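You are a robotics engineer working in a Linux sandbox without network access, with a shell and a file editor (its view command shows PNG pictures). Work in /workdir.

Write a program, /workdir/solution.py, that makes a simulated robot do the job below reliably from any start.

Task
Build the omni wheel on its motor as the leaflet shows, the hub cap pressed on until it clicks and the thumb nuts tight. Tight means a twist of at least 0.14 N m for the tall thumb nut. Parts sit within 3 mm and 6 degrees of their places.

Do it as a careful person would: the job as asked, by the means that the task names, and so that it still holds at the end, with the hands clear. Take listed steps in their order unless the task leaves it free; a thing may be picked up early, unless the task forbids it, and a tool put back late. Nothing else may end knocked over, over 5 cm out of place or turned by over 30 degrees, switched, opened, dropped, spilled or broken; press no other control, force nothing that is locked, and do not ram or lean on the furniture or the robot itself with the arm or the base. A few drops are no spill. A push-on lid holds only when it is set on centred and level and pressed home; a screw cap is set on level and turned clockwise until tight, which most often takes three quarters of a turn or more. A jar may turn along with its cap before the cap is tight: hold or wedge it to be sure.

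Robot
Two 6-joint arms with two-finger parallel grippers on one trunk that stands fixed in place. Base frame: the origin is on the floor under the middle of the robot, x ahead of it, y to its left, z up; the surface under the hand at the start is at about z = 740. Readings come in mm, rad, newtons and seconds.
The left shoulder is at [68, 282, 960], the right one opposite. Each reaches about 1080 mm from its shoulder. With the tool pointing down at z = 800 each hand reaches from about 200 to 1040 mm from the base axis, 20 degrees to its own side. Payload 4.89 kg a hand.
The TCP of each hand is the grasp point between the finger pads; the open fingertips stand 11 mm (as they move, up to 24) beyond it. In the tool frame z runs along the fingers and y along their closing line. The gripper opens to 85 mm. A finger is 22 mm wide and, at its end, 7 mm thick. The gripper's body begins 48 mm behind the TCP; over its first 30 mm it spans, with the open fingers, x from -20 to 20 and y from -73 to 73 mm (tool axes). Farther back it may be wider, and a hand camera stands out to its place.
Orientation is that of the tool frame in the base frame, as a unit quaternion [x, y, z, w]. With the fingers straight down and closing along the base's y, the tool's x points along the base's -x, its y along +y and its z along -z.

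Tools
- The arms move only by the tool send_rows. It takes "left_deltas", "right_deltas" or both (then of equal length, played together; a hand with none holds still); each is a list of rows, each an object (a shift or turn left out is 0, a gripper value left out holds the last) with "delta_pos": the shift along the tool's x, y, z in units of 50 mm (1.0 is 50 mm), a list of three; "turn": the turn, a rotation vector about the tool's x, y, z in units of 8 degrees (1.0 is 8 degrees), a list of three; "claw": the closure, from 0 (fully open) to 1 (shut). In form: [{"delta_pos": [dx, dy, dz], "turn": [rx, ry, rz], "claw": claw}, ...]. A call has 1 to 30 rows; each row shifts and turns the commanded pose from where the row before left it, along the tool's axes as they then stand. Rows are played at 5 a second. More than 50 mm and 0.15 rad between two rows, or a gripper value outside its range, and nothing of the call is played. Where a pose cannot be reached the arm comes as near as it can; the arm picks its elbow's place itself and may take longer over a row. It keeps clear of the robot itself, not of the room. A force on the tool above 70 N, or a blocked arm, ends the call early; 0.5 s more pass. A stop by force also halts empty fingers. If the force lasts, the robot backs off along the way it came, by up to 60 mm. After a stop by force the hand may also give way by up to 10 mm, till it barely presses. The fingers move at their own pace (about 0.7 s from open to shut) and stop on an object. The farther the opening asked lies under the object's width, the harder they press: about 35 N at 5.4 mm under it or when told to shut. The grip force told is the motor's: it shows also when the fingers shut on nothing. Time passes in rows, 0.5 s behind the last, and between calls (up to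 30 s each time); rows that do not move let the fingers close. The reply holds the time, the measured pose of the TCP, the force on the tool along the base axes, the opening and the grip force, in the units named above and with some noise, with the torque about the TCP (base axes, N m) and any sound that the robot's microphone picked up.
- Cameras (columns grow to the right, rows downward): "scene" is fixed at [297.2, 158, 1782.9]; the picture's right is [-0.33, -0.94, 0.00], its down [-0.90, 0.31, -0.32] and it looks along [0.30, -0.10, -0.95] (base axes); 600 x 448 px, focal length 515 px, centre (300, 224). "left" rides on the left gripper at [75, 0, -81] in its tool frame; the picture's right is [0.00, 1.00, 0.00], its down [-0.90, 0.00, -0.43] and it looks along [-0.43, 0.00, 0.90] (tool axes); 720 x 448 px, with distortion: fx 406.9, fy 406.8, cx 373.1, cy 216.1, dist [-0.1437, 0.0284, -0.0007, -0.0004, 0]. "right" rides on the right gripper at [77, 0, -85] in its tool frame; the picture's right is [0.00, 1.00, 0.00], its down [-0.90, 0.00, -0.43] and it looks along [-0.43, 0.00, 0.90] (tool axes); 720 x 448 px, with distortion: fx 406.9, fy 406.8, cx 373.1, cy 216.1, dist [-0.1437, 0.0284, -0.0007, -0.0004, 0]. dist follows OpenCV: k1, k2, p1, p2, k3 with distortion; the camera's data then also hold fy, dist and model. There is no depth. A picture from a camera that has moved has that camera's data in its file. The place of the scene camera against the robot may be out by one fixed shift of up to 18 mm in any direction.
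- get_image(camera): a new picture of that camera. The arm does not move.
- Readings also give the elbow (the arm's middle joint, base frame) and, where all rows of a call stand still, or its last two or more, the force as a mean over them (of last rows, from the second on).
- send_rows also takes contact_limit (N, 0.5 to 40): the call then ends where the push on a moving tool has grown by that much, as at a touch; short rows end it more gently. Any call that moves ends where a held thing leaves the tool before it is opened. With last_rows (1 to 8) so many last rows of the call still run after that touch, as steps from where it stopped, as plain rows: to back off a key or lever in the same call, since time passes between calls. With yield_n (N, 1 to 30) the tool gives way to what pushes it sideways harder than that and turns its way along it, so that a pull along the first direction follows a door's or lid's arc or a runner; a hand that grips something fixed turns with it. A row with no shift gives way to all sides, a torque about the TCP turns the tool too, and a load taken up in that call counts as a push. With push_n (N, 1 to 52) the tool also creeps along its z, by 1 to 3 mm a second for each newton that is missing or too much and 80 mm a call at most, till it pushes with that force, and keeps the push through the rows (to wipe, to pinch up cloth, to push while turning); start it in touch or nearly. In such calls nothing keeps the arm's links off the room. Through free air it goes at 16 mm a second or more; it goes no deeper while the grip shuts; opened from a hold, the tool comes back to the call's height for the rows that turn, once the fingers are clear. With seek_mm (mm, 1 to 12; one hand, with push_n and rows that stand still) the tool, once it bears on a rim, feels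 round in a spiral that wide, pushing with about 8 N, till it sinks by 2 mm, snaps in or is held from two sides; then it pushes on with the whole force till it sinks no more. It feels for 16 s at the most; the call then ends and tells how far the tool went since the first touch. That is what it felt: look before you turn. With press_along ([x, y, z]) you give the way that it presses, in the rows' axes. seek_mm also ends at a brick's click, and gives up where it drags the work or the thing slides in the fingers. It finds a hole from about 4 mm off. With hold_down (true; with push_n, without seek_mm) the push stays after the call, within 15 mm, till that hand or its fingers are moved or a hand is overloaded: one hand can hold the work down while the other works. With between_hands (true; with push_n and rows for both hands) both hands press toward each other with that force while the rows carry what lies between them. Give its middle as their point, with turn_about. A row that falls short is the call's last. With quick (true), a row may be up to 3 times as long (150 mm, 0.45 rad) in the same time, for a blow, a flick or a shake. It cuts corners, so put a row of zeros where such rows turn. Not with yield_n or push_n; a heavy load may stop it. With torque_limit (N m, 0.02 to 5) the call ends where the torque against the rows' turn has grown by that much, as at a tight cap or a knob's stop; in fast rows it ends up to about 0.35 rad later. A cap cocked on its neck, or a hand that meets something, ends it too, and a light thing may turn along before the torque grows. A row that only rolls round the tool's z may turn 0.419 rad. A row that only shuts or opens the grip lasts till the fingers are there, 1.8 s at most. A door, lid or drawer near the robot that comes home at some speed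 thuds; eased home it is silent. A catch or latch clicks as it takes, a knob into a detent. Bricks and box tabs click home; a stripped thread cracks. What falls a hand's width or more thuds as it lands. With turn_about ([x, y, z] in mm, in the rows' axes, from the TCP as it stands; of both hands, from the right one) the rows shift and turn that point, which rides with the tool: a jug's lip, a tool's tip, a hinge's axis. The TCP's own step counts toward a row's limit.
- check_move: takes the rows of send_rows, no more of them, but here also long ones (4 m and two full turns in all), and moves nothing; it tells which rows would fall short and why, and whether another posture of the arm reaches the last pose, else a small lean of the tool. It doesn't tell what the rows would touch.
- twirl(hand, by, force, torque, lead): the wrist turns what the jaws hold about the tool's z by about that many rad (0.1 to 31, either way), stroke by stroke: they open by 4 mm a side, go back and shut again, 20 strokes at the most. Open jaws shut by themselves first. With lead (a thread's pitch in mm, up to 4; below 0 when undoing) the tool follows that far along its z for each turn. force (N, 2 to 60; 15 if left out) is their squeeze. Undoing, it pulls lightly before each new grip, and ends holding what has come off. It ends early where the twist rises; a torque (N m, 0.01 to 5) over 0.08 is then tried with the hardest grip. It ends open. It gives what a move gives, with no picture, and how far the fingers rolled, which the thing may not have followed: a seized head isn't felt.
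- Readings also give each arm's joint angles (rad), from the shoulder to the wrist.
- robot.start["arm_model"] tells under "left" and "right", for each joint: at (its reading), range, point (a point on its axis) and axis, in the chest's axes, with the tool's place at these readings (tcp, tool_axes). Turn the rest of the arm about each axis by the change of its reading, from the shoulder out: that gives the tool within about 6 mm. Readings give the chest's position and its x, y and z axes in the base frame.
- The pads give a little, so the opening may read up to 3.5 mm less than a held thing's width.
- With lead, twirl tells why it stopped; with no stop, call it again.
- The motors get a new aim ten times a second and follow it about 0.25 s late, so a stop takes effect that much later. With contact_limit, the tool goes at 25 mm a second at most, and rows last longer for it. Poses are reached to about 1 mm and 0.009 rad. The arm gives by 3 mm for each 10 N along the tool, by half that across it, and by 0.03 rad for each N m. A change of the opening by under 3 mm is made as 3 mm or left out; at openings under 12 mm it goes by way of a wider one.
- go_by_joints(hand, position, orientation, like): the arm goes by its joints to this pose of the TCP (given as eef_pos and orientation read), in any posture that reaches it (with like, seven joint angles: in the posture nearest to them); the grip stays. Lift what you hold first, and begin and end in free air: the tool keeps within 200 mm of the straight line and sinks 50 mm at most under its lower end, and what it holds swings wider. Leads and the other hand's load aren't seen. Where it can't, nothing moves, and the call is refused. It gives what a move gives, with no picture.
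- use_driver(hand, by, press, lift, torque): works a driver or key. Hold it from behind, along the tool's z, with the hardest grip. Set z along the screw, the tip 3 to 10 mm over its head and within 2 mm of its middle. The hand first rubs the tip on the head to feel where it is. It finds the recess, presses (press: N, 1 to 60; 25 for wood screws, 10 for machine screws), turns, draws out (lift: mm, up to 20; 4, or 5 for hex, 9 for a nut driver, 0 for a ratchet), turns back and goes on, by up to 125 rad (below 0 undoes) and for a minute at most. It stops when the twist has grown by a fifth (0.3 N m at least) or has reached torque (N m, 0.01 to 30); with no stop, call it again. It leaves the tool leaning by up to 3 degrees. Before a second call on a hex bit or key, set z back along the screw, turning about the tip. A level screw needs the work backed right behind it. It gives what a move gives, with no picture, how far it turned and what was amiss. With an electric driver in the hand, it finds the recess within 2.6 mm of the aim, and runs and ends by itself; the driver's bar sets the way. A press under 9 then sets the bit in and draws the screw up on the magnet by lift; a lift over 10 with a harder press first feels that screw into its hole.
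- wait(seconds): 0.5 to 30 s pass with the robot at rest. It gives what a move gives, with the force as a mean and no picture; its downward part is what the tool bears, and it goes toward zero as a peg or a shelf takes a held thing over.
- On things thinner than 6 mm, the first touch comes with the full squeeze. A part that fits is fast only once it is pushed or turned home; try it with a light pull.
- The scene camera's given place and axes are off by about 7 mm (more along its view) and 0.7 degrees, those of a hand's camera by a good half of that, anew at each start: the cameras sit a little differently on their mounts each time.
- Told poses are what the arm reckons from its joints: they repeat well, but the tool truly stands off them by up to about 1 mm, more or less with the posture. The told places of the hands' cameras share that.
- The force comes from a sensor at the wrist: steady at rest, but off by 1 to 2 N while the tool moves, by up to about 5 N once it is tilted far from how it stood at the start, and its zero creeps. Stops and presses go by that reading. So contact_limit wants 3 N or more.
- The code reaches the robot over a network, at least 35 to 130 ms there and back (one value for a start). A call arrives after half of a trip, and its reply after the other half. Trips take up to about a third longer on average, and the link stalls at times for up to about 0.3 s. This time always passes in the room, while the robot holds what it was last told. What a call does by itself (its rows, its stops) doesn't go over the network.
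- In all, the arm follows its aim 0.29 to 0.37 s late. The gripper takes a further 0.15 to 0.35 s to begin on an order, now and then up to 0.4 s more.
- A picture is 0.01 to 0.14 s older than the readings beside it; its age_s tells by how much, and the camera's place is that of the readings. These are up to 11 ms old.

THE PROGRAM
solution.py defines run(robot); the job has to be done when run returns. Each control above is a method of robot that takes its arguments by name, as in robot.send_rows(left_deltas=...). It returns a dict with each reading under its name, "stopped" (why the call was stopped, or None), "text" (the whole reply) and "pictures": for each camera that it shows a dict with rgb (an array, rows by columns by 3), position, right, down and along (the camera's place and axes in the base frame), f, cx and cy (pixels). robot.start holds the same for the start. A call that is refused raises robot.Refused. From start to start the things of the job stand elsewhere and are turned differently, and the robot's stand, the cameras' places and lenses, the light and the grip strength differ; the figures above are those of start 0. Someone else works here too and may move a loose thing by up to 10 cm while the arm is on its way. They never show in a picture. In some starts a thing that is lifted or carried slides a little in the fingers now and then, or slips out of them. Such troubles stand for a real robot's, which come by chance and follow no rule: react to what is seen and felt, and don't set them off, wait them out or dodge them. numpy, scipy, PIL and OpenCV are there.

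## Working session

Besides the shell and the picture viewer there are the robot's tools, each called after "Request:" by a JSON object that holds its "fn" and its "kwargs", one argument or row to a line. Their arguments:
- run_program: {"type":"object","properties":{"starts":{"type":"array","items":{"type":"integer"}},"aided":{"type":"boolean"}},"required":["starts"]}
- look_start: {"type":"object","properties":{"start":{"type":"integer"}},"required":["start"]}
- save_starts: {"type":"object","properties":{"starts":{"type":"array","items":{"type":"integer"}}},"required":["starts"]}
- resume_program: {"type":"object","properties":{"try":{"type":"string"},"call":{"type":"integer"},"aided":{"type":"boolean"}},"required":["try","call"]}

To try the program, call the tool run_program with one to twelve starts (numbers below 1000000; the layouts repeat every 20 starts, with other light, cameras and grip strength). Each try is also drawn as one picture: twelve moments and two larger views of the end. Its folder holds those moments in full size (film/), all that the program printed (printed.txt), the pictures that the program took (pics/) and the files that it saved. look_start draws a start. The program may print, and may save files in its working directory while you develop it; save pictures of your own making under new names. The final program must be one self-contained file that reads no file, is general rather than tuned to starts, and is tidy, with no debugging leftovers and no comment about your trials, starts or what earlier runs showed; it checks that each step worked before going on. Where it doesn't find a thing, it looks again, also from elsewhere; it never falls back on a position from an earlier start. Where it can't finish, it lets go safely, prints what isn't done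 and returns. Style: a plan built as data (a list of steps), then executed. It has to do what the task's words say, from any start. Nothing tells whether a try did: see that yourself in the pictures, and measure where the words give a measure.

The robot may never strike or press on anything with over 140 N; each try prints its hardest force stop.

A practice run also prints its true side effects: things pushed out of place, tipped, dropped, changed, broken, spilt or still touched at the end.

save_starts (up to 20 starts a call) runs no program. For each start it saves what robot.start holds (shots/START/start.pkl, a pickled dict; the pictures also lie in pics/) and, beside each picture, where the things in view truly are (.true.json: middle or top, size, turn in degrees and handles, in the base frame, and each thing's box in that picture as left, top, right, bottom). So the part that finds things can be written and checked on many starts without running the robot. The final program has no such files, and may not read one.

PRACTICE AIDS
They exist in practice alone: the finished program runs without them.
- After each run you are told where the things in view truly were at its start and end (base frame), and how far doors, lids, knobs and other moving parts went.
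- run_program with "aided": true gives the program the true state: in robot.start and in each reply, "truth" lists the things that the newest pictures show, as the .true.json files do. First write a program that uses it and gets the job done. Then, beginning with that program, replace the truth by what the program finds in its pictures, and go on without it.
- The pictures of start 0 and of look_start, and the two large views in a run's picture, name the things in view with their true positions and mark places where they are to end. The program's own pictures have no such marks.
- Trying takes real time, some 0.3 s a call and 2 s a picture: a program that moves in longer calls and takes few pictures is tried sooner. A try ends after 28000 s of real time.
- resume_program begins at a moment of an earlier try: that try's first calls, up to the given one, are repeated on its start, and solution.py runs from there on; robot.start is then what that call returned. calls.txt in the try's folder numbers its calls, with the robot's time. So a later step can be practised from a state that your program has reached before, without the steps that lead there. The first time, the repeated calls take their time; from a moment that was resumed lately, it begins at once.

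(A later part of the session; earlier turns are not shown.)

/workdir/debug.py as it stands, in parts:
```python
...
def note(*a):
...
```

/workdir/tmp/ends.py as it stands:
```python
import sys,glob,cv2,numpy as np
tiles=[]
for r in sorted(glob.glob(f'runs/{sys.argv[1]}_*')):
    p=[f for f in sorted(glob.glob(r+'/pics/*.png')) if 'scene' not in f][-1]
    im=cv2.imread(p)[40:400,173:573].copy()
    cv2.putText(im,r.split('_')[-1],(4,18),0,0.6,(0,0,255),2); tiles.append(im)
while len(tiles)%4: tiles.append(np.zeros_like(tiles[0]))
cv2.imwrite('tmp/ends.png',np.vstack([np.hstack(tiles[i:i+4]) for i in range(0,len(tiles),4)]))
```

Request:
{"fn": "run_program", "kwargs": {
  "starts": [151,152,153,154,155,156,157,158,159,160,161,162]
}}

```text
start 151: the program ran to its end; ended at 1542 s after 541 calls; force stops 0; side effects: none; picture: runs/026_start151/film.png
truly, at the start (base frame, mm): wheel disc middle [761.0, 230.0, 753.0], turned 109.0 degrees; wheel disc middle [779.0, -12.0, 758.0], turned -80.0 degrees; wheel disc middle [789.0, -202.0, 750.0], turned -92.0 degrees; wheel roller middle [538.0, 279.0, 758.0], turned 68.0 degrees; wheel roller middle [517.0, 226.0, 758.0], turned 68.0 degrees; wheel roller middle [496.0, 173.0, 758.0], turned 68.0 degrees; wheel roller middle [616.0, 247.0, 758.0], turned 68.0 degrees; wheel roller middle [595.0, 195.0, 758.0], turned 68.0 degrees; wheel roller middle [574.0, 142.0, 758.0], turned 68.0 degrees; wheel roller middle [559.0, -192.0, 758.0], turned 94.0 degrees; wheel roller middle [563.0, -249.0, 758.0], turned 94.0 degrees; wheel roller middle [568.0, -306.0, 758.0], turned 94.0 degrees; wheel roller middle [643.0, -186.0, 758.0], turned 94.0 degrees; wheel roller middle [647.0, -242.0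, 758.0], turned 94.0 degrees; wheel roller middle [652.0, -299.0, 758.0], turned 94.0 degrees; hub cap middle [592.0, -399.0, 747.0], turned -88.0 degrees
truly, at the end (base frame, mm): wheel disc middle [605.0, -10.0, 799.0], turned 30.0 degrees; wheel disc middle [605.0, -10.0, 821.0], turned -90.0 degrees; wheel disc middle [605.0, -10.0, 841.0], turned -90.0 degrees; wheel roller middle [636.0, -64.0, 827.0], turned -60.0 degrees; wheel roller middle [543.0, -10.0, 827.0], turned 0.0 degrees; wheel roller middle [636.0, 43.0, 827.0], turned 60.0 degrees; wheel roller middle [574.0, -63.0, 827.0], turned -120.0 degrees; wheel roller middle [575.0, 43.0, 827.0], turned -60.0 degrees; wheel roller middle [667.0, -11.0, 827.0], turned 0.0 degrees; wheel roller middle [605.0, -72.0, 800.0], turned 90.0 degrees; wheel roller middle [551.0, 21.0, 800.0], turned -30.0 degrees; wheel roller middle [660.0, 20.0, 800.0], turned -150.0 degrees; wheel roller middle [659.0, -41.0, 800.0], turned -30.0 degrees; wheel roller middle [551.0, -41.0, 800.0], turned 30.0 degrees; wheel roller middle [606.0, 51.0, 800.0], turned -90.0 degrees; hub cap middle [605.0, -10.0, 859.0], turned -44.0 degrees
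The wheel is built.

start 152: the program ran to its end; ended at 1627 s after 579 calls; force stops 0; side effects: none; picture: runs/026_start152/film.png
truly, at the start (base frame, mm): wheel disc middle [763.0, 364.0, 753.0], turned -76.0 degrees; wheel disc middle [776.0, 160.0, 758.0], turned -96.0 degrees; wheel disc middle [762.0, -37.0, 750.0], turned -99.0 degrees; wheel roller middle [485.0, 399.0, 758.0], turned 100.0 degrees; wheel roller middle [495.0, 343.0, 758.0], turned 100.0 degrees; wheel roller middle [505.0, 287.0, 758.0], turned 100.0 degrees; wheel roller middle [568.0, 414.0, 758.0], turned 100.0 degrees; wheel roller middle [578.0, 358.0, 758.0], turned 100.0 degrees; wheel roller middle [587.0, 301.0, 758.0], turned 100.0 degrees; wheel roller middle [490.0, 31.0, 758.0], turned 73.0 degrees; wheel roller middle [474.0, -24.0, 758.0], turned 73.0 degrees; wheel roller middle [457.0, -79.0, 758.0], turned 73.0 degrees; wheel roller middle [571.0, 6.0, 758.0], turned 73.0 degrees; wheel roller middle [554.0, -48.0, 758.0], turned 73.0 degrees; wheel roller middle [538.0, -103.0, 758.0], turned 73.0 degrees; hub cap middle [475.0, -195.0, 747.0], turned 173.0 degrees
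truly, at the end (base frame, mm): wheel disc middle [605.0, 140.0, 799.0], turned -89.0 degrees; wheel disc middle [605.0, 140.0, 821.0], turned -89.0 degrees; wheel disc middle [604.0, 140.0, 841.0], turned -89.0 degrees; wheel roller middle [574.0, 86.0, 827.0], turned 61.0 degrees; wheel roller middle [572.0, 193.0, 827.0], turned 121.0 degrees; wheel roller middle [666.0, 141.0, 827.0], turned -179.0 degrees; wheel roller middle [637.0, 88.0, 827.0], turned -59.0 degrees; wheel roller middle [542.0, 138.0, 827.0], turned -179.0 degrees; wheel roller middle [635.0, 194.0, 827.0], turned -119.0 degrees; wheel roller middle [550.0, 171.0, 800.0], turned 151.0 degrees; wheel roller middle [551.0, 108.0, 800.0], turned -149.0 degrees; wheel roller middle [604.0, 202.0, 800.0], turned 91.0 degrees; hub cap middle [605.0, 140.0, 859.0], turned -156.0 degrees; tall thumb nut middle [587.0, 170.0, 859.0], turned 41.0 degrees; tall thumb nut middle [587.0, 110.0, 859.0], turned -170.0 degrees; tall thumb nut middle [640.0, 141.0, 859.0], turned 164.0 degrees
lay lower roller 4: the roller slipped
The wheel is built.

start 153: the program ran to its end; ended at 1610 s after 562 calls; force stops 0; side effects: none; picture: runs/026_start153/film.png
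truly, at the start (base frame, mm): wheel disc middle [733.0, 239.0, 753.0], turned -95.0 degrees; wheel disc middle [768.0, 41.0, 758.0], turned -96.0 degrees; wheel disc middle [782.0, -143.0, 750.0], turned 5.0 degrees; wheel roller middle [501.0, 292.0, 758.0], turned 78.0 degrees; wheel roller middle [489.0, 236.0, 758.0], turned 78.0 degrees; wheel roller middle [477.0, 180.0, 758.0], turned 78.0 degrees; wheel roller middle [583.0, 274.0, 758.0], turned 78.0 degrees; wheel roller middle [571.0, 218.0, 758.0], turned 78.0 degrees; wheel roller middle [559.0, 163.0, 758.0], turned 78.0 degrees; wheel roller middle [572.0, -93.0, 758.0], turned 87.0 degrees; wheel roller middle [569.0, -150.0, 758.0], turned 87.0 degrees; wheel roller middle [566.0, -207.0, 758.0], turned 87.0 degrees; wheel roller middle [656.0, -97.0, 758.0], turned 87.0 degrees; wheel roller middle [653.0, -154.0, 758.0], turned 87.0 degrees; wheel roller middle [650.0, -211.0, 758.0], turned 87.0 degrees; hub cap middle [702.0, -346.0, 747.0], turned 74.0 degrees
truly, at the end (base frame, mm): wheel disc middle [605.0, 40.0, 799.0], turned -90.0 degrees; wheel disc middle [605.0, 40.0, 821.0], turned -90.0 degrees; wheel disc middle [605.0, 40.0, 841.0], turned 30.0 degrees; wheel roller middle [636.0, -13.0, 827.0], turned -60.0 degrees; wheel roller middle [543.0, 39.0, 827.0], turned 0.0 degrees; wheel roller middle [636.0, 93.0, 827.0], turned -120.0 degrees; wheel roller middle [574.0, -14.0, 827.0], turned 60.0 degrees; wheel roller middle [574.0, 94.0, 827.0], turned -60.0 degrees; wheel roller middle [605.0, 102.0, 800.0], turned 90.0 degrees; wheel roller middle [551.0, 9.0, 800.0], turned 30.0 degrees; wheel roller middle [667.0, 40.0, 827.0], turned 0.0 degrees; wheel roller middle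 [552.0, 70.0, 800.0], turned -30.0 degrees; hub cap middle [605.0, 40.0, 859.0], turned 106.0 degrees; tall thumb nut middle [640.0, 40.0, 859.0], turned 153.0 degrees; tall thumb nut middle [588.0, 70.0, 859.0], turned -72.0 degrees; tall thumb nut middle [588.0, 10.0, 859.0], turned -166.0 degrees
lay the green disc: the fingers did not get hold of the green disc
The wheel is built.

start 154: the program ran to its end; ended at 1541 s after 565 calls; force stops 0; side effects: none; picture: runs/026_start154/film.png
truly, at the start (base frame, mm): wheel disc middle [779.0, 241.0, 753.0], turned -89.0 degrees; wheel disc middle [784.0, 56.0, 758.0], turned -91.0 degrees; wheel disc middle [780.0, -158.0, 750.0], turned 90.0 degrees; wheel roller middle [546.0, 313.0, 758.0], turned 103.0 degrees; wheel roller middle [559.0, 258.0, 758.0], turned 103.0 degrees; wheel roller middle [571.0, 202.0, 758.0], turned 103.0 degrees; wheel roller middle [628.0, 332.0, 758.0], turned 103.0 degrees; wheel roller middle [641.0, 276.0, 758.0], turned 103.0 degrees; wheel roller middle [653.0, 220.0, 758.0], turned 103.0 degrees; wheel roller middle [546.0, -140.0, 758.0], turned 91.0 degrees; wheel roller middle [547.0, -197.0, 758.0], turned 91.0 degrees; wheel roller middle [548.0, -254.0, 758.0], turned 91.0 degrees; wheel roller middle [630.0, -139.0, 758.0], turned 91.0 degrees; wheel roller middle [631.0, -196.0, 758.0], turned 91.0 degrees; wheel roller middle [632.0, -253.0, 758.0], turned 91.0 degrees; hub cap middle [652.0, -368.0, 747.0], turned -158.0 degrees
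truly, at the end (base frame, mm): wheel disc middle [605.0, 41.0, 799.0], turned -90.0 degrees; wheel disc middle [605.0, 40.0, 821.0], turned -90.0 degrees; wheel disc middle [605.0, 40.0, 841.0], turned 150.0 degrees; wheel roller middle [551.0, 10.0, 800.0], turned -150.0 degrees; wheel roller middle [605.0, 103.0, 800.0], turned 90.0 degrees; wheel roller middle [667.0, 40.0, 827.0], turned -180.0 degrees; wheel roller middle [605.0, -22.0, 800.0], turned 90.0 degrees; wheel roller middle [551.0, 72.0, 800.0], turned 150.0 degrees; wheel roller middle [575.0, -13.0, 827.0], turned 60.0 degrees; wheel roller middle [574.0, 94.0, 827.0], turned 120.0 degrees; wheel roller middle [637.0, 94.0, 827.0], turned 60.0 degrees; wheel roller middle [636.0, -13.0, 827.0], turned -60.0 degrees; wheel roller middle [543.0, 40.0, 827.0], turned 0.0 degrees; hub cap middle [605.0, 40.0, 859.0], turned -128.0 degrees; tall thumb nut middle [588.0, 71.0, 859.0], turned 83.0 degrees; tall thumb nut middle [587.0, 10.0, 859.0], turned -104.0 degrees
lay the white disc: the fingers did not get hold of the white disc
The wheel is built.

start 155: the program ran to its end; ended at 1557 s after 546 calls; force stops 0; side effects: none; picture: runs/026_start155/film.png
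truly, at the start (base frame, mm): wheel disc middle [840.0, 345.0, 753.0], turned 95.0 degrees; wheel disc middle [843.0, 141.0, 758.0], turned -89.0 degrees; wheel disc middle [805.0, -25.0, 750.0], turned -178.0 degrees; wheel roller middle [601.0, 377.0, 758.0], turned 99.0 degrees; wheel roller middle [611.0, 320.0, 758.0], turned 99.0 degrees; wheel roller middle [620.0, 264.0, 758.0], turned 99.0 degrees; wheel roller middle [684.0, 390.0, 758.0], turned 99.0 degrees; wheel roller middle [694.0, 334.0, 758.0], turned 99.0 degrees; wheel roller middle [703.0, 278.0, 758.0], turned 99.0 degrees; wheel roller middle [562.0, 22.0, 758.0], turned 79.0 degrees; wheel roller middle [551.0, -34.0, 758.0], turned 79.0 degrees; wheel roller middle [540.0, -90.0, 758.0], turned 79.0 degrees; wheel roller middle [645.0, 5.0, 758.0], turned 79.0 degrees; wheel roller middle [633.0, -51.0, 758.0], turned 79.0 degrees; wheel roller middle [622.0, -107.0, 758.0], turned 79.0 degrees; hub cap middle [465.0, -87.0, 747.0], turned -155.0 degrees
truly, at the end (base frame, mm): wheel disc middle [655.0, 140.0, 799.0], turned 30.0 degrees; wheel disc middle [655.0, 140.0, 821.0], turned -90.0 degrees; wheel disc middle [655.0, 141.0, 841.0], turned 150.0 degrees; wheel roller middle [624.0, 87.0, 827.0], turned -120.0 degrees; wheel roller middle [624.0, 193.0, 827.0], turned 120.0 degrees; wheel roller middle [686.0, 87.0, 827.0], turned 120.0 degrees; wheel roller middle [593.0, 140.0, 827.0], turned -180.0 degrees; wheel roller middle [686.0, 193.0, 827.0], turned -120.0 degrees; wheel roller middle [716.0, 140.0, 827.0], turned -180.0 degrees; wheel roller middle [601.0, 109.0, 800.0], turned -150.0 degrees; wheel roller middle [655.0, 203.0, 800.0], turned 90.0 degrees; wheel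 roller middle [601.0, 171.0, 800.0], turned 150.0 degrees; hub cap middle [655.0, 140.0, 859.0], turned -125.0 degrees; tall thumb nut middle [637.0, 170.0, 859.0], turned 119.0 degrees; tall thumb nut middle [690.0, 140.0, 859.0], turned 161.0 degrees; tall thumb nut middle [637.0, 110.0, 859.0], turned -96.0 degrees
The wheel is built.

start 156: the program ran to its end; ended at 1576 s after 538 calls; force stops 0; side effects: none; picture: runs/026_start156/film.png
truly, at the start (base frame, mm): wheel disc middle [768.0, 330.0, 753.0], turned -91.0 degrees; wheel disc middle [787.0, 31.0, 758.0], turned 83.0 degrees; wheel disc middle [788.0, -177.0, 750.0], turned -81.0 degrees; wheel roller middle [558.0, 326.0, 758.0], turned 67.0 degrees; wheel roller middle [535.0, 274.0, 758.0], turned 67.0 degrees; wheel roller middle [513.0, 222.0, 758.0], turned 67.0 degrees; wheel roller middle [635.0, 293.0, 758.0], turned 67.0 degrees; wheel roller middle [612.0, 241.0, 758.0], turned 67.0 degrees; wheel roller middle [590.0, 188.0, 758.0], turned 67.0 degrees; wheel roller middle [563.0, -86.0, 758.0], turned 89.0 degrees; wheel roller middle [562.0, -143.0, 758.0], turned 89.0 degrees; wheel roller middle [561.0, -200.0, 758.0], turned 89.0 degrees; wheel roller middle [647.0, -88.0, 758.0], turned 89.0 degrees; wheel roller middle [646.0, -145.0, 758.0], turned 89.0 degrees; wheel roller middle [645.0, -202.0, 758.0], turned 89.0 degrees; hub cap middle [601.0, -304.0, 747.0], turned 76.0 degrees
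truly, at the end (base frame, mm): wheel disc middle [605.0, 40.0, 799.0], turned -90.0 degrees; wheel disc middle [605.0, 40.0, 821.0], turned 30.0 degrees; wheel disc middle [605.0, 40.0, 841.0], turned -90.0 degrees; wheel roller middle [636.0, -14.0, 827.0], turned -60.0 degrees; wheel roller middle [544.0, 40.0, 827.0], turned 0.0 degrees; wheel roller middle [637.0, 93.0, 827.0], turned 60.0 degrees; wheel roller middle [574.0, -14.0, 827.0], turned 60.0 degrees; wheel roller middle [575.0, 94.0, 827.0], turned -60.0 degrees; wheel roller middle [667.0, 40.0, 827.0], turned 0.0 degrees; wheel roller middle [551.0, 9.0, 800.0], turned 29.0 degrees; wheel roller middle [605.0, 103.0, 800.0], turned 90.0 degrees; wheel roller middle [604.0, -22.0, 800.0], turned 90.0 degrees; wheel roller middle [551.0, 72.0, 800.0], turned -30.0 degrees; hub cap middle [605.0, 40.0, 859.0], turned 107.0 degrees; tall thumb nut middle [587.0, 10.0, 859.0], turned -164.0 degrees; tall thumb nut middle [640.0, 40.0, 859.0], turned -143.0 degrees
lay lower roller 6: the roller slipped
lay the blue disc: the blue disc slipped
set thumb nut 1 on: the thumb nut slipped
The wheel is built.

start 157: the program ran to its end; ended at 1522 s after 504 calls; force stops 0; side effects: none; picture: runs/026_start157/film.png
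truly, at the start (base frame, mm): wheel disc middle [737.0, 366.0, 753.0], turned -90.0 degrees; wheel disc middle [834.0, 148.0, 758.0], turned -88.0 degrees; wheel disc middle [823.0, -109.0, 750.0], turned -96.0 degrees; wheel roller middle [493.0, 309.0, 758.0], turned 91.0 degrees; wheel roller middle [494.0, 252.0, 758.0], turned 91.0 degrees; wheel roller middle [496.0, 195.0, 758.0], turned 91.0 degrees; wheel roller middle [577.0, 311.0, 758.0], turned 91.0 degrees; wheel roller middle [578.0, 254.0, 758.0], turned 91.0 degrees; wheel roller middle [580.0, 197.0, 758.0], turned 91.0 degrees; wheel roller middle [571.0, -78.0, 758.0], turned 83.0 degrees; wheel roller middle [565.0, -135.0, 758.0], turned 83.0 degrees; wheel roller middle [558.0, -191.0, 758.0], turned 83.0 degrees; wheel roller middle [655.0, -88.0, 758.0], turned 83.0 degrees; wheel roller middle [648.0, -145.0, 758.0], turned 83.0 degrees; wheel roller middle [641.0, -201.0, 758.0], turned 83.0 degrees; hub cap middle [817.0, -304.0, 747.0], turned 52.0 degrees
truly, at the end (base frame, mm): wheel disc middle [655.0, 90.0, 799.0], turned -91.0 degrees; wheel disc middle [655.0, 90.0, 821.0], turned -90.0 degrees; wheel disc middle [655.0, 90.0, 841.0], turned -90.0 degrees; wheel roller middle [624.0, 36.0, 827.0], turned 60.0 degrees; wheel roller middle [624.0, 143.0, 827.0], turned 120.0 degrees; wheel roller middle [687.0, 144.0, 827.0], turned -120.0 degrees; wheel roller middle [687.0, 36.0, 827.0], turned -60.0 degrees; wheel roller middle [593.0, 90.0, 827.0], turned 180.0 degrees; wheel roller middle [717.0, 90.0, 827.0], turned -180.0 degrees; wheel roller middle [602.0, 122.0, 800.0], turned -31.0 degrees; wheel roller middle [602.0, 60.0, 800.0], turned 29.0 degrees; wheel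 roller middle [656.0, 152.0, 800.0], turned 89.0 degrees; hub cap middle [655.0, 90.0, 859.0], turned 82.0 degrees; tall thumb nut middle [638.0, 120.0, 859.0], turned 62.0 degrees; tall thumb nut middle [690.0, 90.0, 859.0], turned 34.0 degrees; tall thumb nut middle [638.0, 60.0, 859.0], turned -164.0 degrees
The wheel is built.

start 158: the program ran to its end; ended at 1467 s after 482 calls; force stops 0; side effects: none; picture: runs/026_start158/film.png
truly, at the start (base frame, mm): wheel disc middle [682.0, 266.0, 753.0], turned -99.0 degrees; wheel disc middle [734.0, 64.0, 758.0], turned -88.0 degrees; wheel disc middle [727.0, -105.0, 750.0], turned -90.0 degrees; wheel roller middle [445.0, 336.0, 758.0], turned 75.0 degrees; wheel roller middle [429.0, 282.0, 758.0], turned 75.0 degrees; wheel roller middle [414.0, 227.0, 758.0], turned 75.0 degrees; wheel roller middle [526.0, 314.0, 758.0], turned 75.0 degrees; wheel roller middle [510.0, 259.0, 758.0], turned 75.0 degrees; wheel roller middle [495.0, 204.0, 758.0], turned 75.0 degrees; wheel roller middle [516.0, -15.0, 758.0], turned 82.0 degrees; wheel roller middle [508.0, -71.0, 758.0], turned 82.0 degrees; wheel roller middle [501.0, -128.0, 758.0], turned 82.0 degrees; wheel roller middle [599.0, -26.0, 758.0], turned 82.0 degrees; wheel roller middle [592.0, -82.0, 758.0], turned 82.0 degrees; wheel roller middle [584.0, -139.0, 758.0], turned 82.0 degrees; hub cap middle [853.0, -160.0, 747.0], turned -151.0 degrees
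truly, at the end (base frame, mm): wheel disc middle [555.0, 90.0, 799.0], turned -90.0 degrees; wheel disc middle [555.0, 90.0, 821.0], turned -90.0 degrees; wheel disc middle [555.0, 90.0, 841.0], turned -90.0 degrees; wheel roller middle [586.0, 37.0, 827.0], turned -60.0 degrees; wheel roller middle [493.0, 90.0, 827.0], turned 0.0 degrees; wheel roller middle [586.0, 144.0, 827.0], turned 60.0 degrees; wheel roller middle [523.0, 36.0, 827.0], turned 60.0 degrees; wheel roller middle [524.0, 144.0, 827.0], turned -60.0 degrees; wheel roller middle [555.0, 152.0, 800.0], turned -90.0 degrees; wheel roller middle [616.0, 90.0, 827.0], turned -180.0 degrees; wheel roller middle [501.0, 121.0, 800.0], turned 151.0 degrees; wheel roller middle [501.0, 58.0, 800.0], turned 30.0 degrees; hub cap middle [555.0, 90.0, 859.0], turned -135.0 degrees; tall thumb nut middle [537.0, 120.0, 859.0], turned 107.0 degrees; tall thumb nut middle [538.0, 60.0, 859.0], turned -102.0 degrees; tall thumb nut middle [590.0, 90.0, 859.0], turned 168.0 degrees
The wheel is built.

start 159: the program ran to its end; ended at 1465 s after 501 calls; force stops 0; side effects: none; picture: runs/026_start159/film.png
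truly, at the start (base frame, mm): wheel disc middle [740.0, 447.0, 753.0], turned -100.0 degrees; wheel disc middle [774.0, 210.0, 758.0], turned -95.0 degrees; wheel disc middle [807.0, -4.0, 750.0], turned -85.0 degrees; wheel roller middle [500.0, 468.0, 758.0], turned 77.0 degrees; wheel roller middle [487.0, 412.0, 758.0], turned 77.0 degrees; wheel roller middle [474.0, 357.0, 758.0], turned 77.0 degrees; wheel roller middle [581.0, 449.0, 758.0], turned 77.0 degrees; wheel roller middle [568.0, 393.0, 758.0], turned 77.0 degrees; wheel roller middle [556.0, 338.0, 758.0], turned 77.0 degrees; wheel roller middle [575.0, 64.0, 758.0], turned 88.0 degrees; wheel roller middle [573.0, 7.0, 758.0], turned 88.0 degrees; wheel roller middle [570.0, -50.0, 758.0], turned 88.0 degrees; wheel roller middle [659.0, 61.0, 758.0], turned 88.0 degrees; wheel roller middle [657.0, 4.0, 758.0], turned 88.0 degrees; wheel roller middle [654.0, -53.0, 758.0], turned 88.0 degrees; hub cap middle [746.0, -134.0, 747.0], turned -97.0 degrees
truly, at the end (base frame, mm): wheel disc middle [605.0, 190.0, 799.0], turned -90.0 degrees; wheel disc middle [605.0, 190.0, 821.0], turned -90.0 degrees; wheel disc middle [605.0, 190.0, 841.0], turned -90.0 degrees; wheel roller middle [636.0, 136.0, 827.0], turned -60.0 degrees; wheel roller middle [544.0, 190.0, 827.0], turned 0.0 degrees; wheel roller middle [636.0, 243.0, 827.0], turned 60.0 degrees; wheel roller middle [574.0, 137.0, 827.0], turned 60.0 degrees; wheel roller middle [574.0, 244.0, 827.0], turned -61.0 degrees; wheel roller middle [667.0, 189.0, 827.0], turned 0.0 degrees; wheel roller middle [552.0, 160.0, 800.0], turned -150.0 degrees; wheel roller middle [606.0, 253.0, 800.0], turned 90.0 degrees; wheel roller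 middle [551.0, 222.0, 800.0], turned 150.0 degrees; hub cap middle [605.0, 190.0, 859.0], turned -82.0 degrees; tall thumb nut middle [587.0, 160.0, 859.0], turned -109.0 degrees; tall thumb nut middle [587.0, 220.0, 859.0], turned 71.0 degrees; tall thumb nut middle [640.0, 190.0, 859.0], turned 158.0 degrees
The wheel is built.

start 160: the program ran to its end; ended at 1483 s after 501 calls; force stops 0; side effects: none; picture: runs/026_start160/film.png
truly, at the start (base frame, mm): wheel disc middle [720.0, 260.0, 753.0], turned -74.0 degrees; wheel disc middle [771.0, 60.0, 758.0], turned -170.0 degrees; wheel disc middle [793.0, -162.0, 750.0], turned 180.0 degrees; wheel roller middle [420.0, 277.0, 758.0], turned 124.0 degrees; wheel roller middle [452.0, 229.0, 758.0], turned 124.0 degrees; wheel roller middle [484.0, 182.0, 758.0], turned 124.0 degrees; wheel roller middle [490.0, 324.0, 758.0], turned 124.0 degrees; wheel roller middle [522.0, 277.0, 758.0], turned 124.0 degrees; wheel roller middle [554.0, 229.0, 758.0], turned 124.0 degrees; wheel roller middle [566.0, -119.0, 758.0], turned 87.0 degrees; wheel roller middle [564.0, -176.0, 758.0], turned 87.0 degrees; wheel roller middle [561.0, -233.0, 758.0], turned 87.0 degrees; wheel roller middle [650.0, -122.0, 758.0], turned 87.0 degrees; wheel roller middle [647.0, -179.0, 758.0], turned 87.0 degrees; wheel roller middle [645.0, -236.0, 758.0], turned 87.0 degrees; hub cap middle [776.0, -325.0, 747.0], turned 1.0 degrees
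truly, at the end (base frame, mm): wheel disc middle [605.0, 40.0, 799.0], turned -90.0 degrees; wheel disc middle [605.0, 40.0, 821.0], turned 150.0 degrees; wheel disc middle [605.0, 40.0, 841.0], turned 150.0 degrees; wheel roller middle [543.0, 40.0, 827.0], turned 180.0 degrees; wheel roller middle [636.0, 93.0, 827.0], turned -120.0 degrees; wheel roller middle [667.0, 40.0, 827.0], turned 180.0 degrees; wheel roller middle [636.0, -13.0, 827.0], turned 120.0 degrees; wheel roller middle [574.0, -14.0, 827.0], turned -120.0 degrees; wheel roller middle [574.0, 94.0, 827.0], turned 120.0 degrees; wheel roller middle [551.0, 9.0, 800.0], turned 30.0 degrees; wheel roller middle [605.0, 102.0, 800.0], turned 90.0 degrees; wheel roller middle [551.0, 72.0, 800.0], turned -30.0 degrees; hub cap middle [605.0, 40.0, 859.0], turned 47.0 degrees; tall thumb nut middle [587.0, 10.0, 859.0], turned -103.0 degrees; tall thumb nut middle [640.0, 40.0, 859.0], turned 162.0 degrees; tall thumb nut middle [587.0, 70.0, 859.0], turned 82.0 degrees
The wheel is built.

start 161: the program ran to its end; ended at 1583 s after 589 calls; force stops 0; side effects: none; picture: runs/026_start161/film.png
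truly, at the start (base frame, mm): wheel disc middle [727.0, 335.0, 753.0], turned -90.0 degrees; wheel disc middle [718.0, 128.0, 758.0], turned 84.0 degrees; wheel disc middle [724.0, -49.0, 750.0], turned -90.0 degrees; wheel roller middle [481.0, 405.0, 758.0], turned 109.0 degrees; wheel roller middle [499.0, 351.0, 758.0], turned 109.0 degrees; wheel roller middle [517.0, 297.0, 758.0], turned 109.0 degrees; wheel roller middle [560.0, 432.0, 758.0], turned 109.0 degrees; wheel roller middle [578.0, 378.0, 758.0], turned 109.0 degrees; wheel roller middle [597.0, 324.0, 758.0], turned 109.0 degrees; wheel roller middle [512.0, -17.0, 758.0], turned 95.0 degrees; wheel roller middle [517.0, -74.0, 758.0], turned 95.0 degrees; wheel roller middle [522.0, -131.0, 758.0], turned 95.0 degrees; wheel roller middle [596.0, -10.0, 758.0], turned 95.0 degrees; wheel roller middle [601.0, -67.0, 758.0], turned 95.0 degrees; wheel roller middle [606.0, -123.0, 758.0], turned 95.0 degrees; hub cap middle [525.0, -285.0, 747.0], turned 21.0 degrees
truly, at the end (base frame, mm): wheel disc middle [555.0, 140.0, 799.0], turned -90.0 degrees; wheel disc middle [555.0, 140.0, 821.0], turned 30.0 degrees; wheel disc middle [555.0, 140.0, 841.0], turned -90.0 degrees; wheel roller middle [524.0, 87.0, 827.0], turned -120.0 degrees; wheel roller middle [523.0, 194.0, 827.0], turned 120.0 degrees; wheel roller middle [617.0, 141.0, 827.0], turned -180.0 degrees; wheel roller middle [586.0, 86.0, 827.0], turned 120.0 degrees; wheel roller middle [493.0, 140.0, 827.0], turned -180.0 degrees; wheel roller middle [585.0, 193.0, 827.0], turned -120.0 degrees; wheel roller middle [501.0, 171.0, 800.0], turned 150.0 degrees; wheel roller middle [501.0, 108.0, 800.0], turned -150.0 degrees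; wheel roller middle [555.0, 202.0, 800.0], turned 90.0 degrees; hub cap middle [555.0, 140.0, 859.0], turned 65.0 degrees; tall thumb nut middle [538.0, 170.0, 859.0], turned 72.0 degrees; tall thumb nut middle [590.0, 140.0, 859.0], turned 174.0 degrees; tall thumb nut middle [538.0, 110.0, 859.0], turned -107.0 degrees
lay the green disc: the fingers did not get hold of the green disc
set thumb nut 1 on: the left arm fell short
The wheel is built.

start 162: the program ran to its end; ended at 1497 s after 512 calls; force stops 0; side effects: none; picture: runs/026_start162/film.png
truly, at the start (base frame, mm): wheel disc middle [716.0, 354.0, 753.0], turned -61.0 degrees; wheel disc middle [739.0, 70.0, 758.0], turned -85.0 degrees; wheel disc middle [732.0, -129.0, 750.0], turned -87.0 degrees; wheel roller middle [495.0, 356.0, 758.0], turned 55.0 degrees; wheel roller middle [462.0, 309.0, 758.0], turned 55.0 degrees; wheel roller middle [429.0, 263.0, 758.0], turned 55.0 degrees; wheel roller middle [564.0, 307.0, 758.0], turned 55.0 degrees; wheel roller middle [531.0, 261.0, 758.0], turned 55.0 degrees; wheel roller middle [498.0, 214.0, 758.0], turned 55.0 degrees; wheel roller middle [512.0, -68.0, 758.0], turned 93.0 degrees; wheel roller middle [515.0, -125.0, 758.0], turned 93.0 degrees; wheel roller middle [519.0, -182.0, 758.0], turned 93.0 degrees; wheel roller middle [596.0, -64.0, 758.0], turned 93.0 degrees; wheel roller middle [599.0, -120.0, 758.0], turned 93.0 degrees; wheel roller middle [602.0, -177.0, 758.0], turned 93.0 degrees; hub cap middle [760.0, -303.0, 747.0], turned 75.0 degrees
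truly, at the end (base frame, mm): wheel disc middle [555.0, 90.0, 799.0], turned -89.0 degrees; wheel disc middle [555.0, 90.0, 821.0], turned -89.0 degrees; wheel disc middle [555.0, 91.0, 841.0], turned -90.0 degrees; wheel roller middle [586.0, 37.0, 827.0], turned -59.0 degrees; wheel roller middle [524.0, 36.0, 827.0], turned 61.0 degrees; wheel roller middle [524.0, 143.0, 827.0], turned -59.0 degrees; wheel roller middle [494.0, 89.0, 827.0], turned 1.0 degrees; wheel roller middle [586.0, 144.0, 827.0], turned 61.0 degrees; wheel roller middle [502.0, 58.0, 800.0], turned -149.0 degrees; wheel roller middle [555.0, 152.0, 800.0], turned 91.0 degrees; wheel roller middle [617.0, 91.0, 827.0], turned 1.0 degrees; wheel roller middle [501.0, 121.0, 800.0], turned -29.0 degrees; hub cap middle [555.0, 90.0, 859.0], turned 107.0 degrees; tall thumb nut middle [538.0, 60.0, 859.0], turned -160.0 degrees; tall thumb nut middle [537.0, 121.0, 859.0], turned 154.0 degrees; tall thumb nut middle [590.0, 90.0, 859.0], turned 60.0 degrees
The wheel is built.
```

```bash
cd /workdir && for r in runs/026_*; do cmp -s solution.py $r/solution.py && echo "$r same: $(tr '\n' '|' < $r/printed.txt)" || echo "$r DIFFERS"; done; grep -c "note(\|pickle\|DBG\|DROP" solution.py; grep -n "^import\|^from" solution.py | tr '\n' ' '; python3 tmp/ends.py 026
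```

```text
runs/026_start151 same: The wheel is built.|
runs/026_start152 same: lay lower roller 4: the roller slipped|The wheel is built.|
runs/026_start153 same: lay the green disc: the fingers did not get hold of the green disc|The wheel is built.|
runs/026_start154 same: lay the white disc: the fingers did not get hold of the white disc|The wheel is built.|
runs/026_start155 same: The wheel is built.|
runs/026_start156 same: lay lower roller 6: the roller slipped|lay the blue disc: the blue disc slipped|set thumb nut 1 on: the thumb nut slipped|The wheel is built.|
runs/026_start157 same: The wheel is built.|
runs/026_start158 same: The wheel is built.|
runs/026_start159 same: The wheel is built.|
runs/026_start160 same: The wheel is built.|
runs/026_start161 same: lay the green disc: the fingers did not get hold of the green disc|set thumb nut 1 on: the left arm fell short|The wheel is built.|
runs/026_start162 same: The wheel is built.|
0
8:import collections 9:import contextlib 10:import copy 11:import functools 12:import itertools 13:import re 15:import cv2 16:import numpy as np 17:from scipy import ndimage, optimize 18:from scipy.spatial.transform import Rotation 
```

View /workdir/tmp/ends.png

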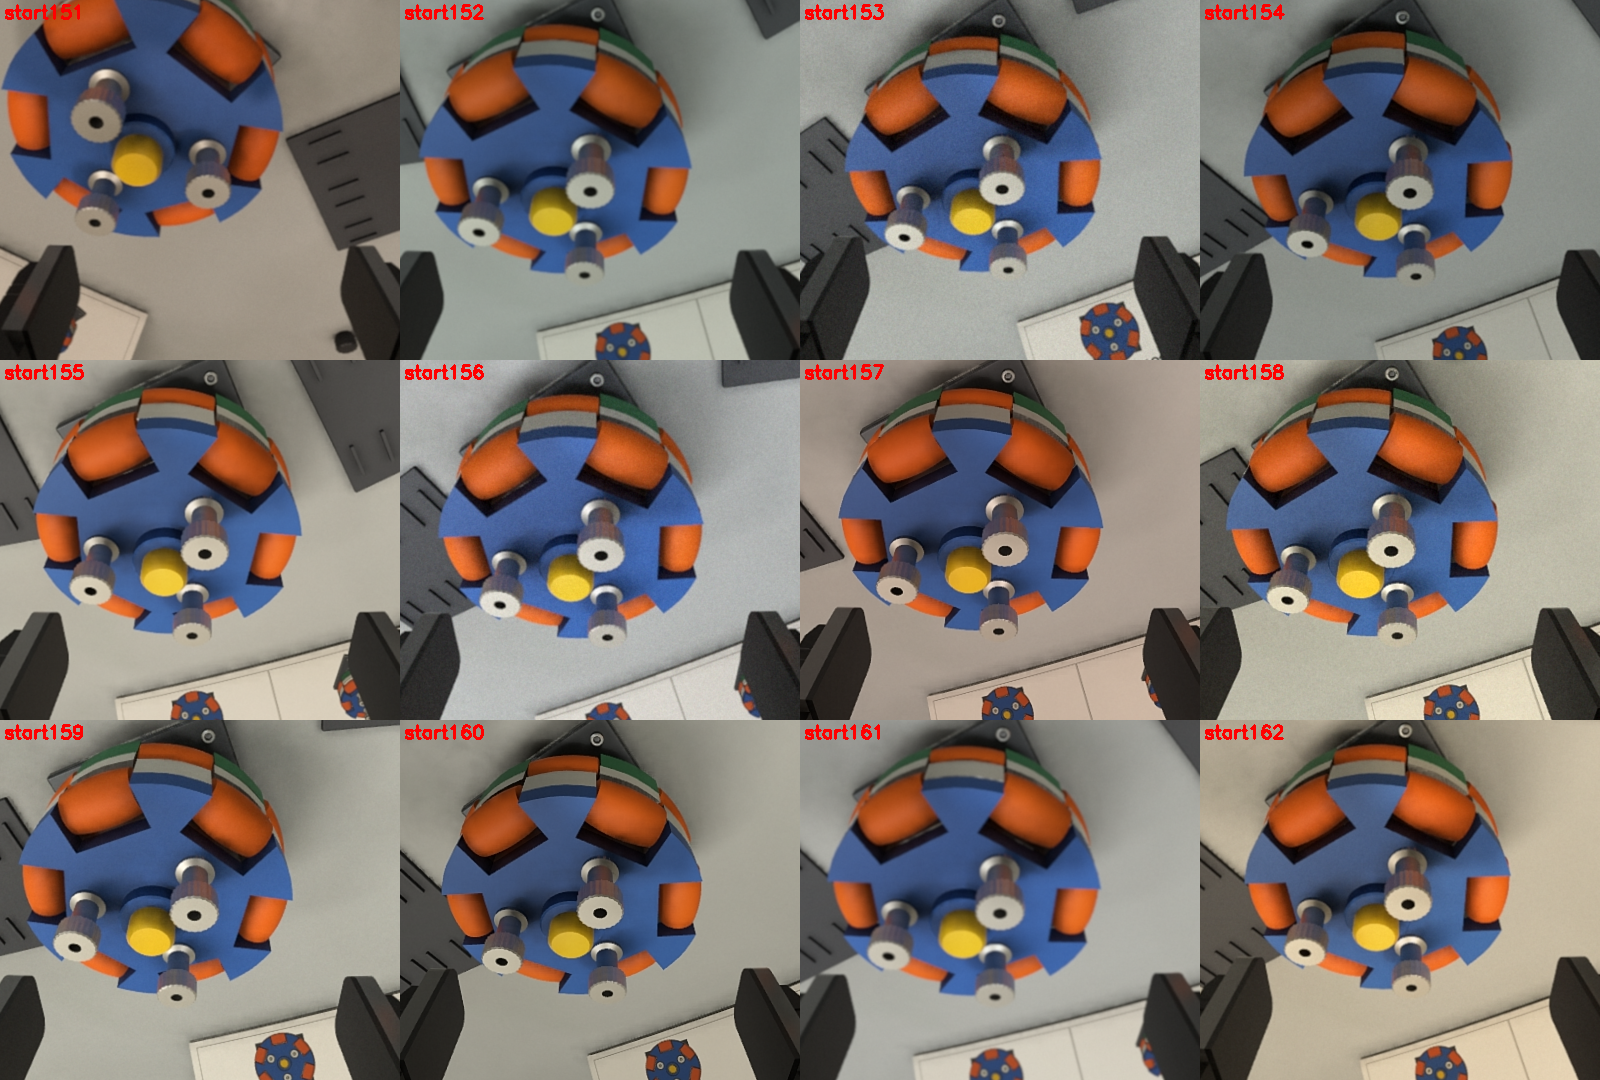

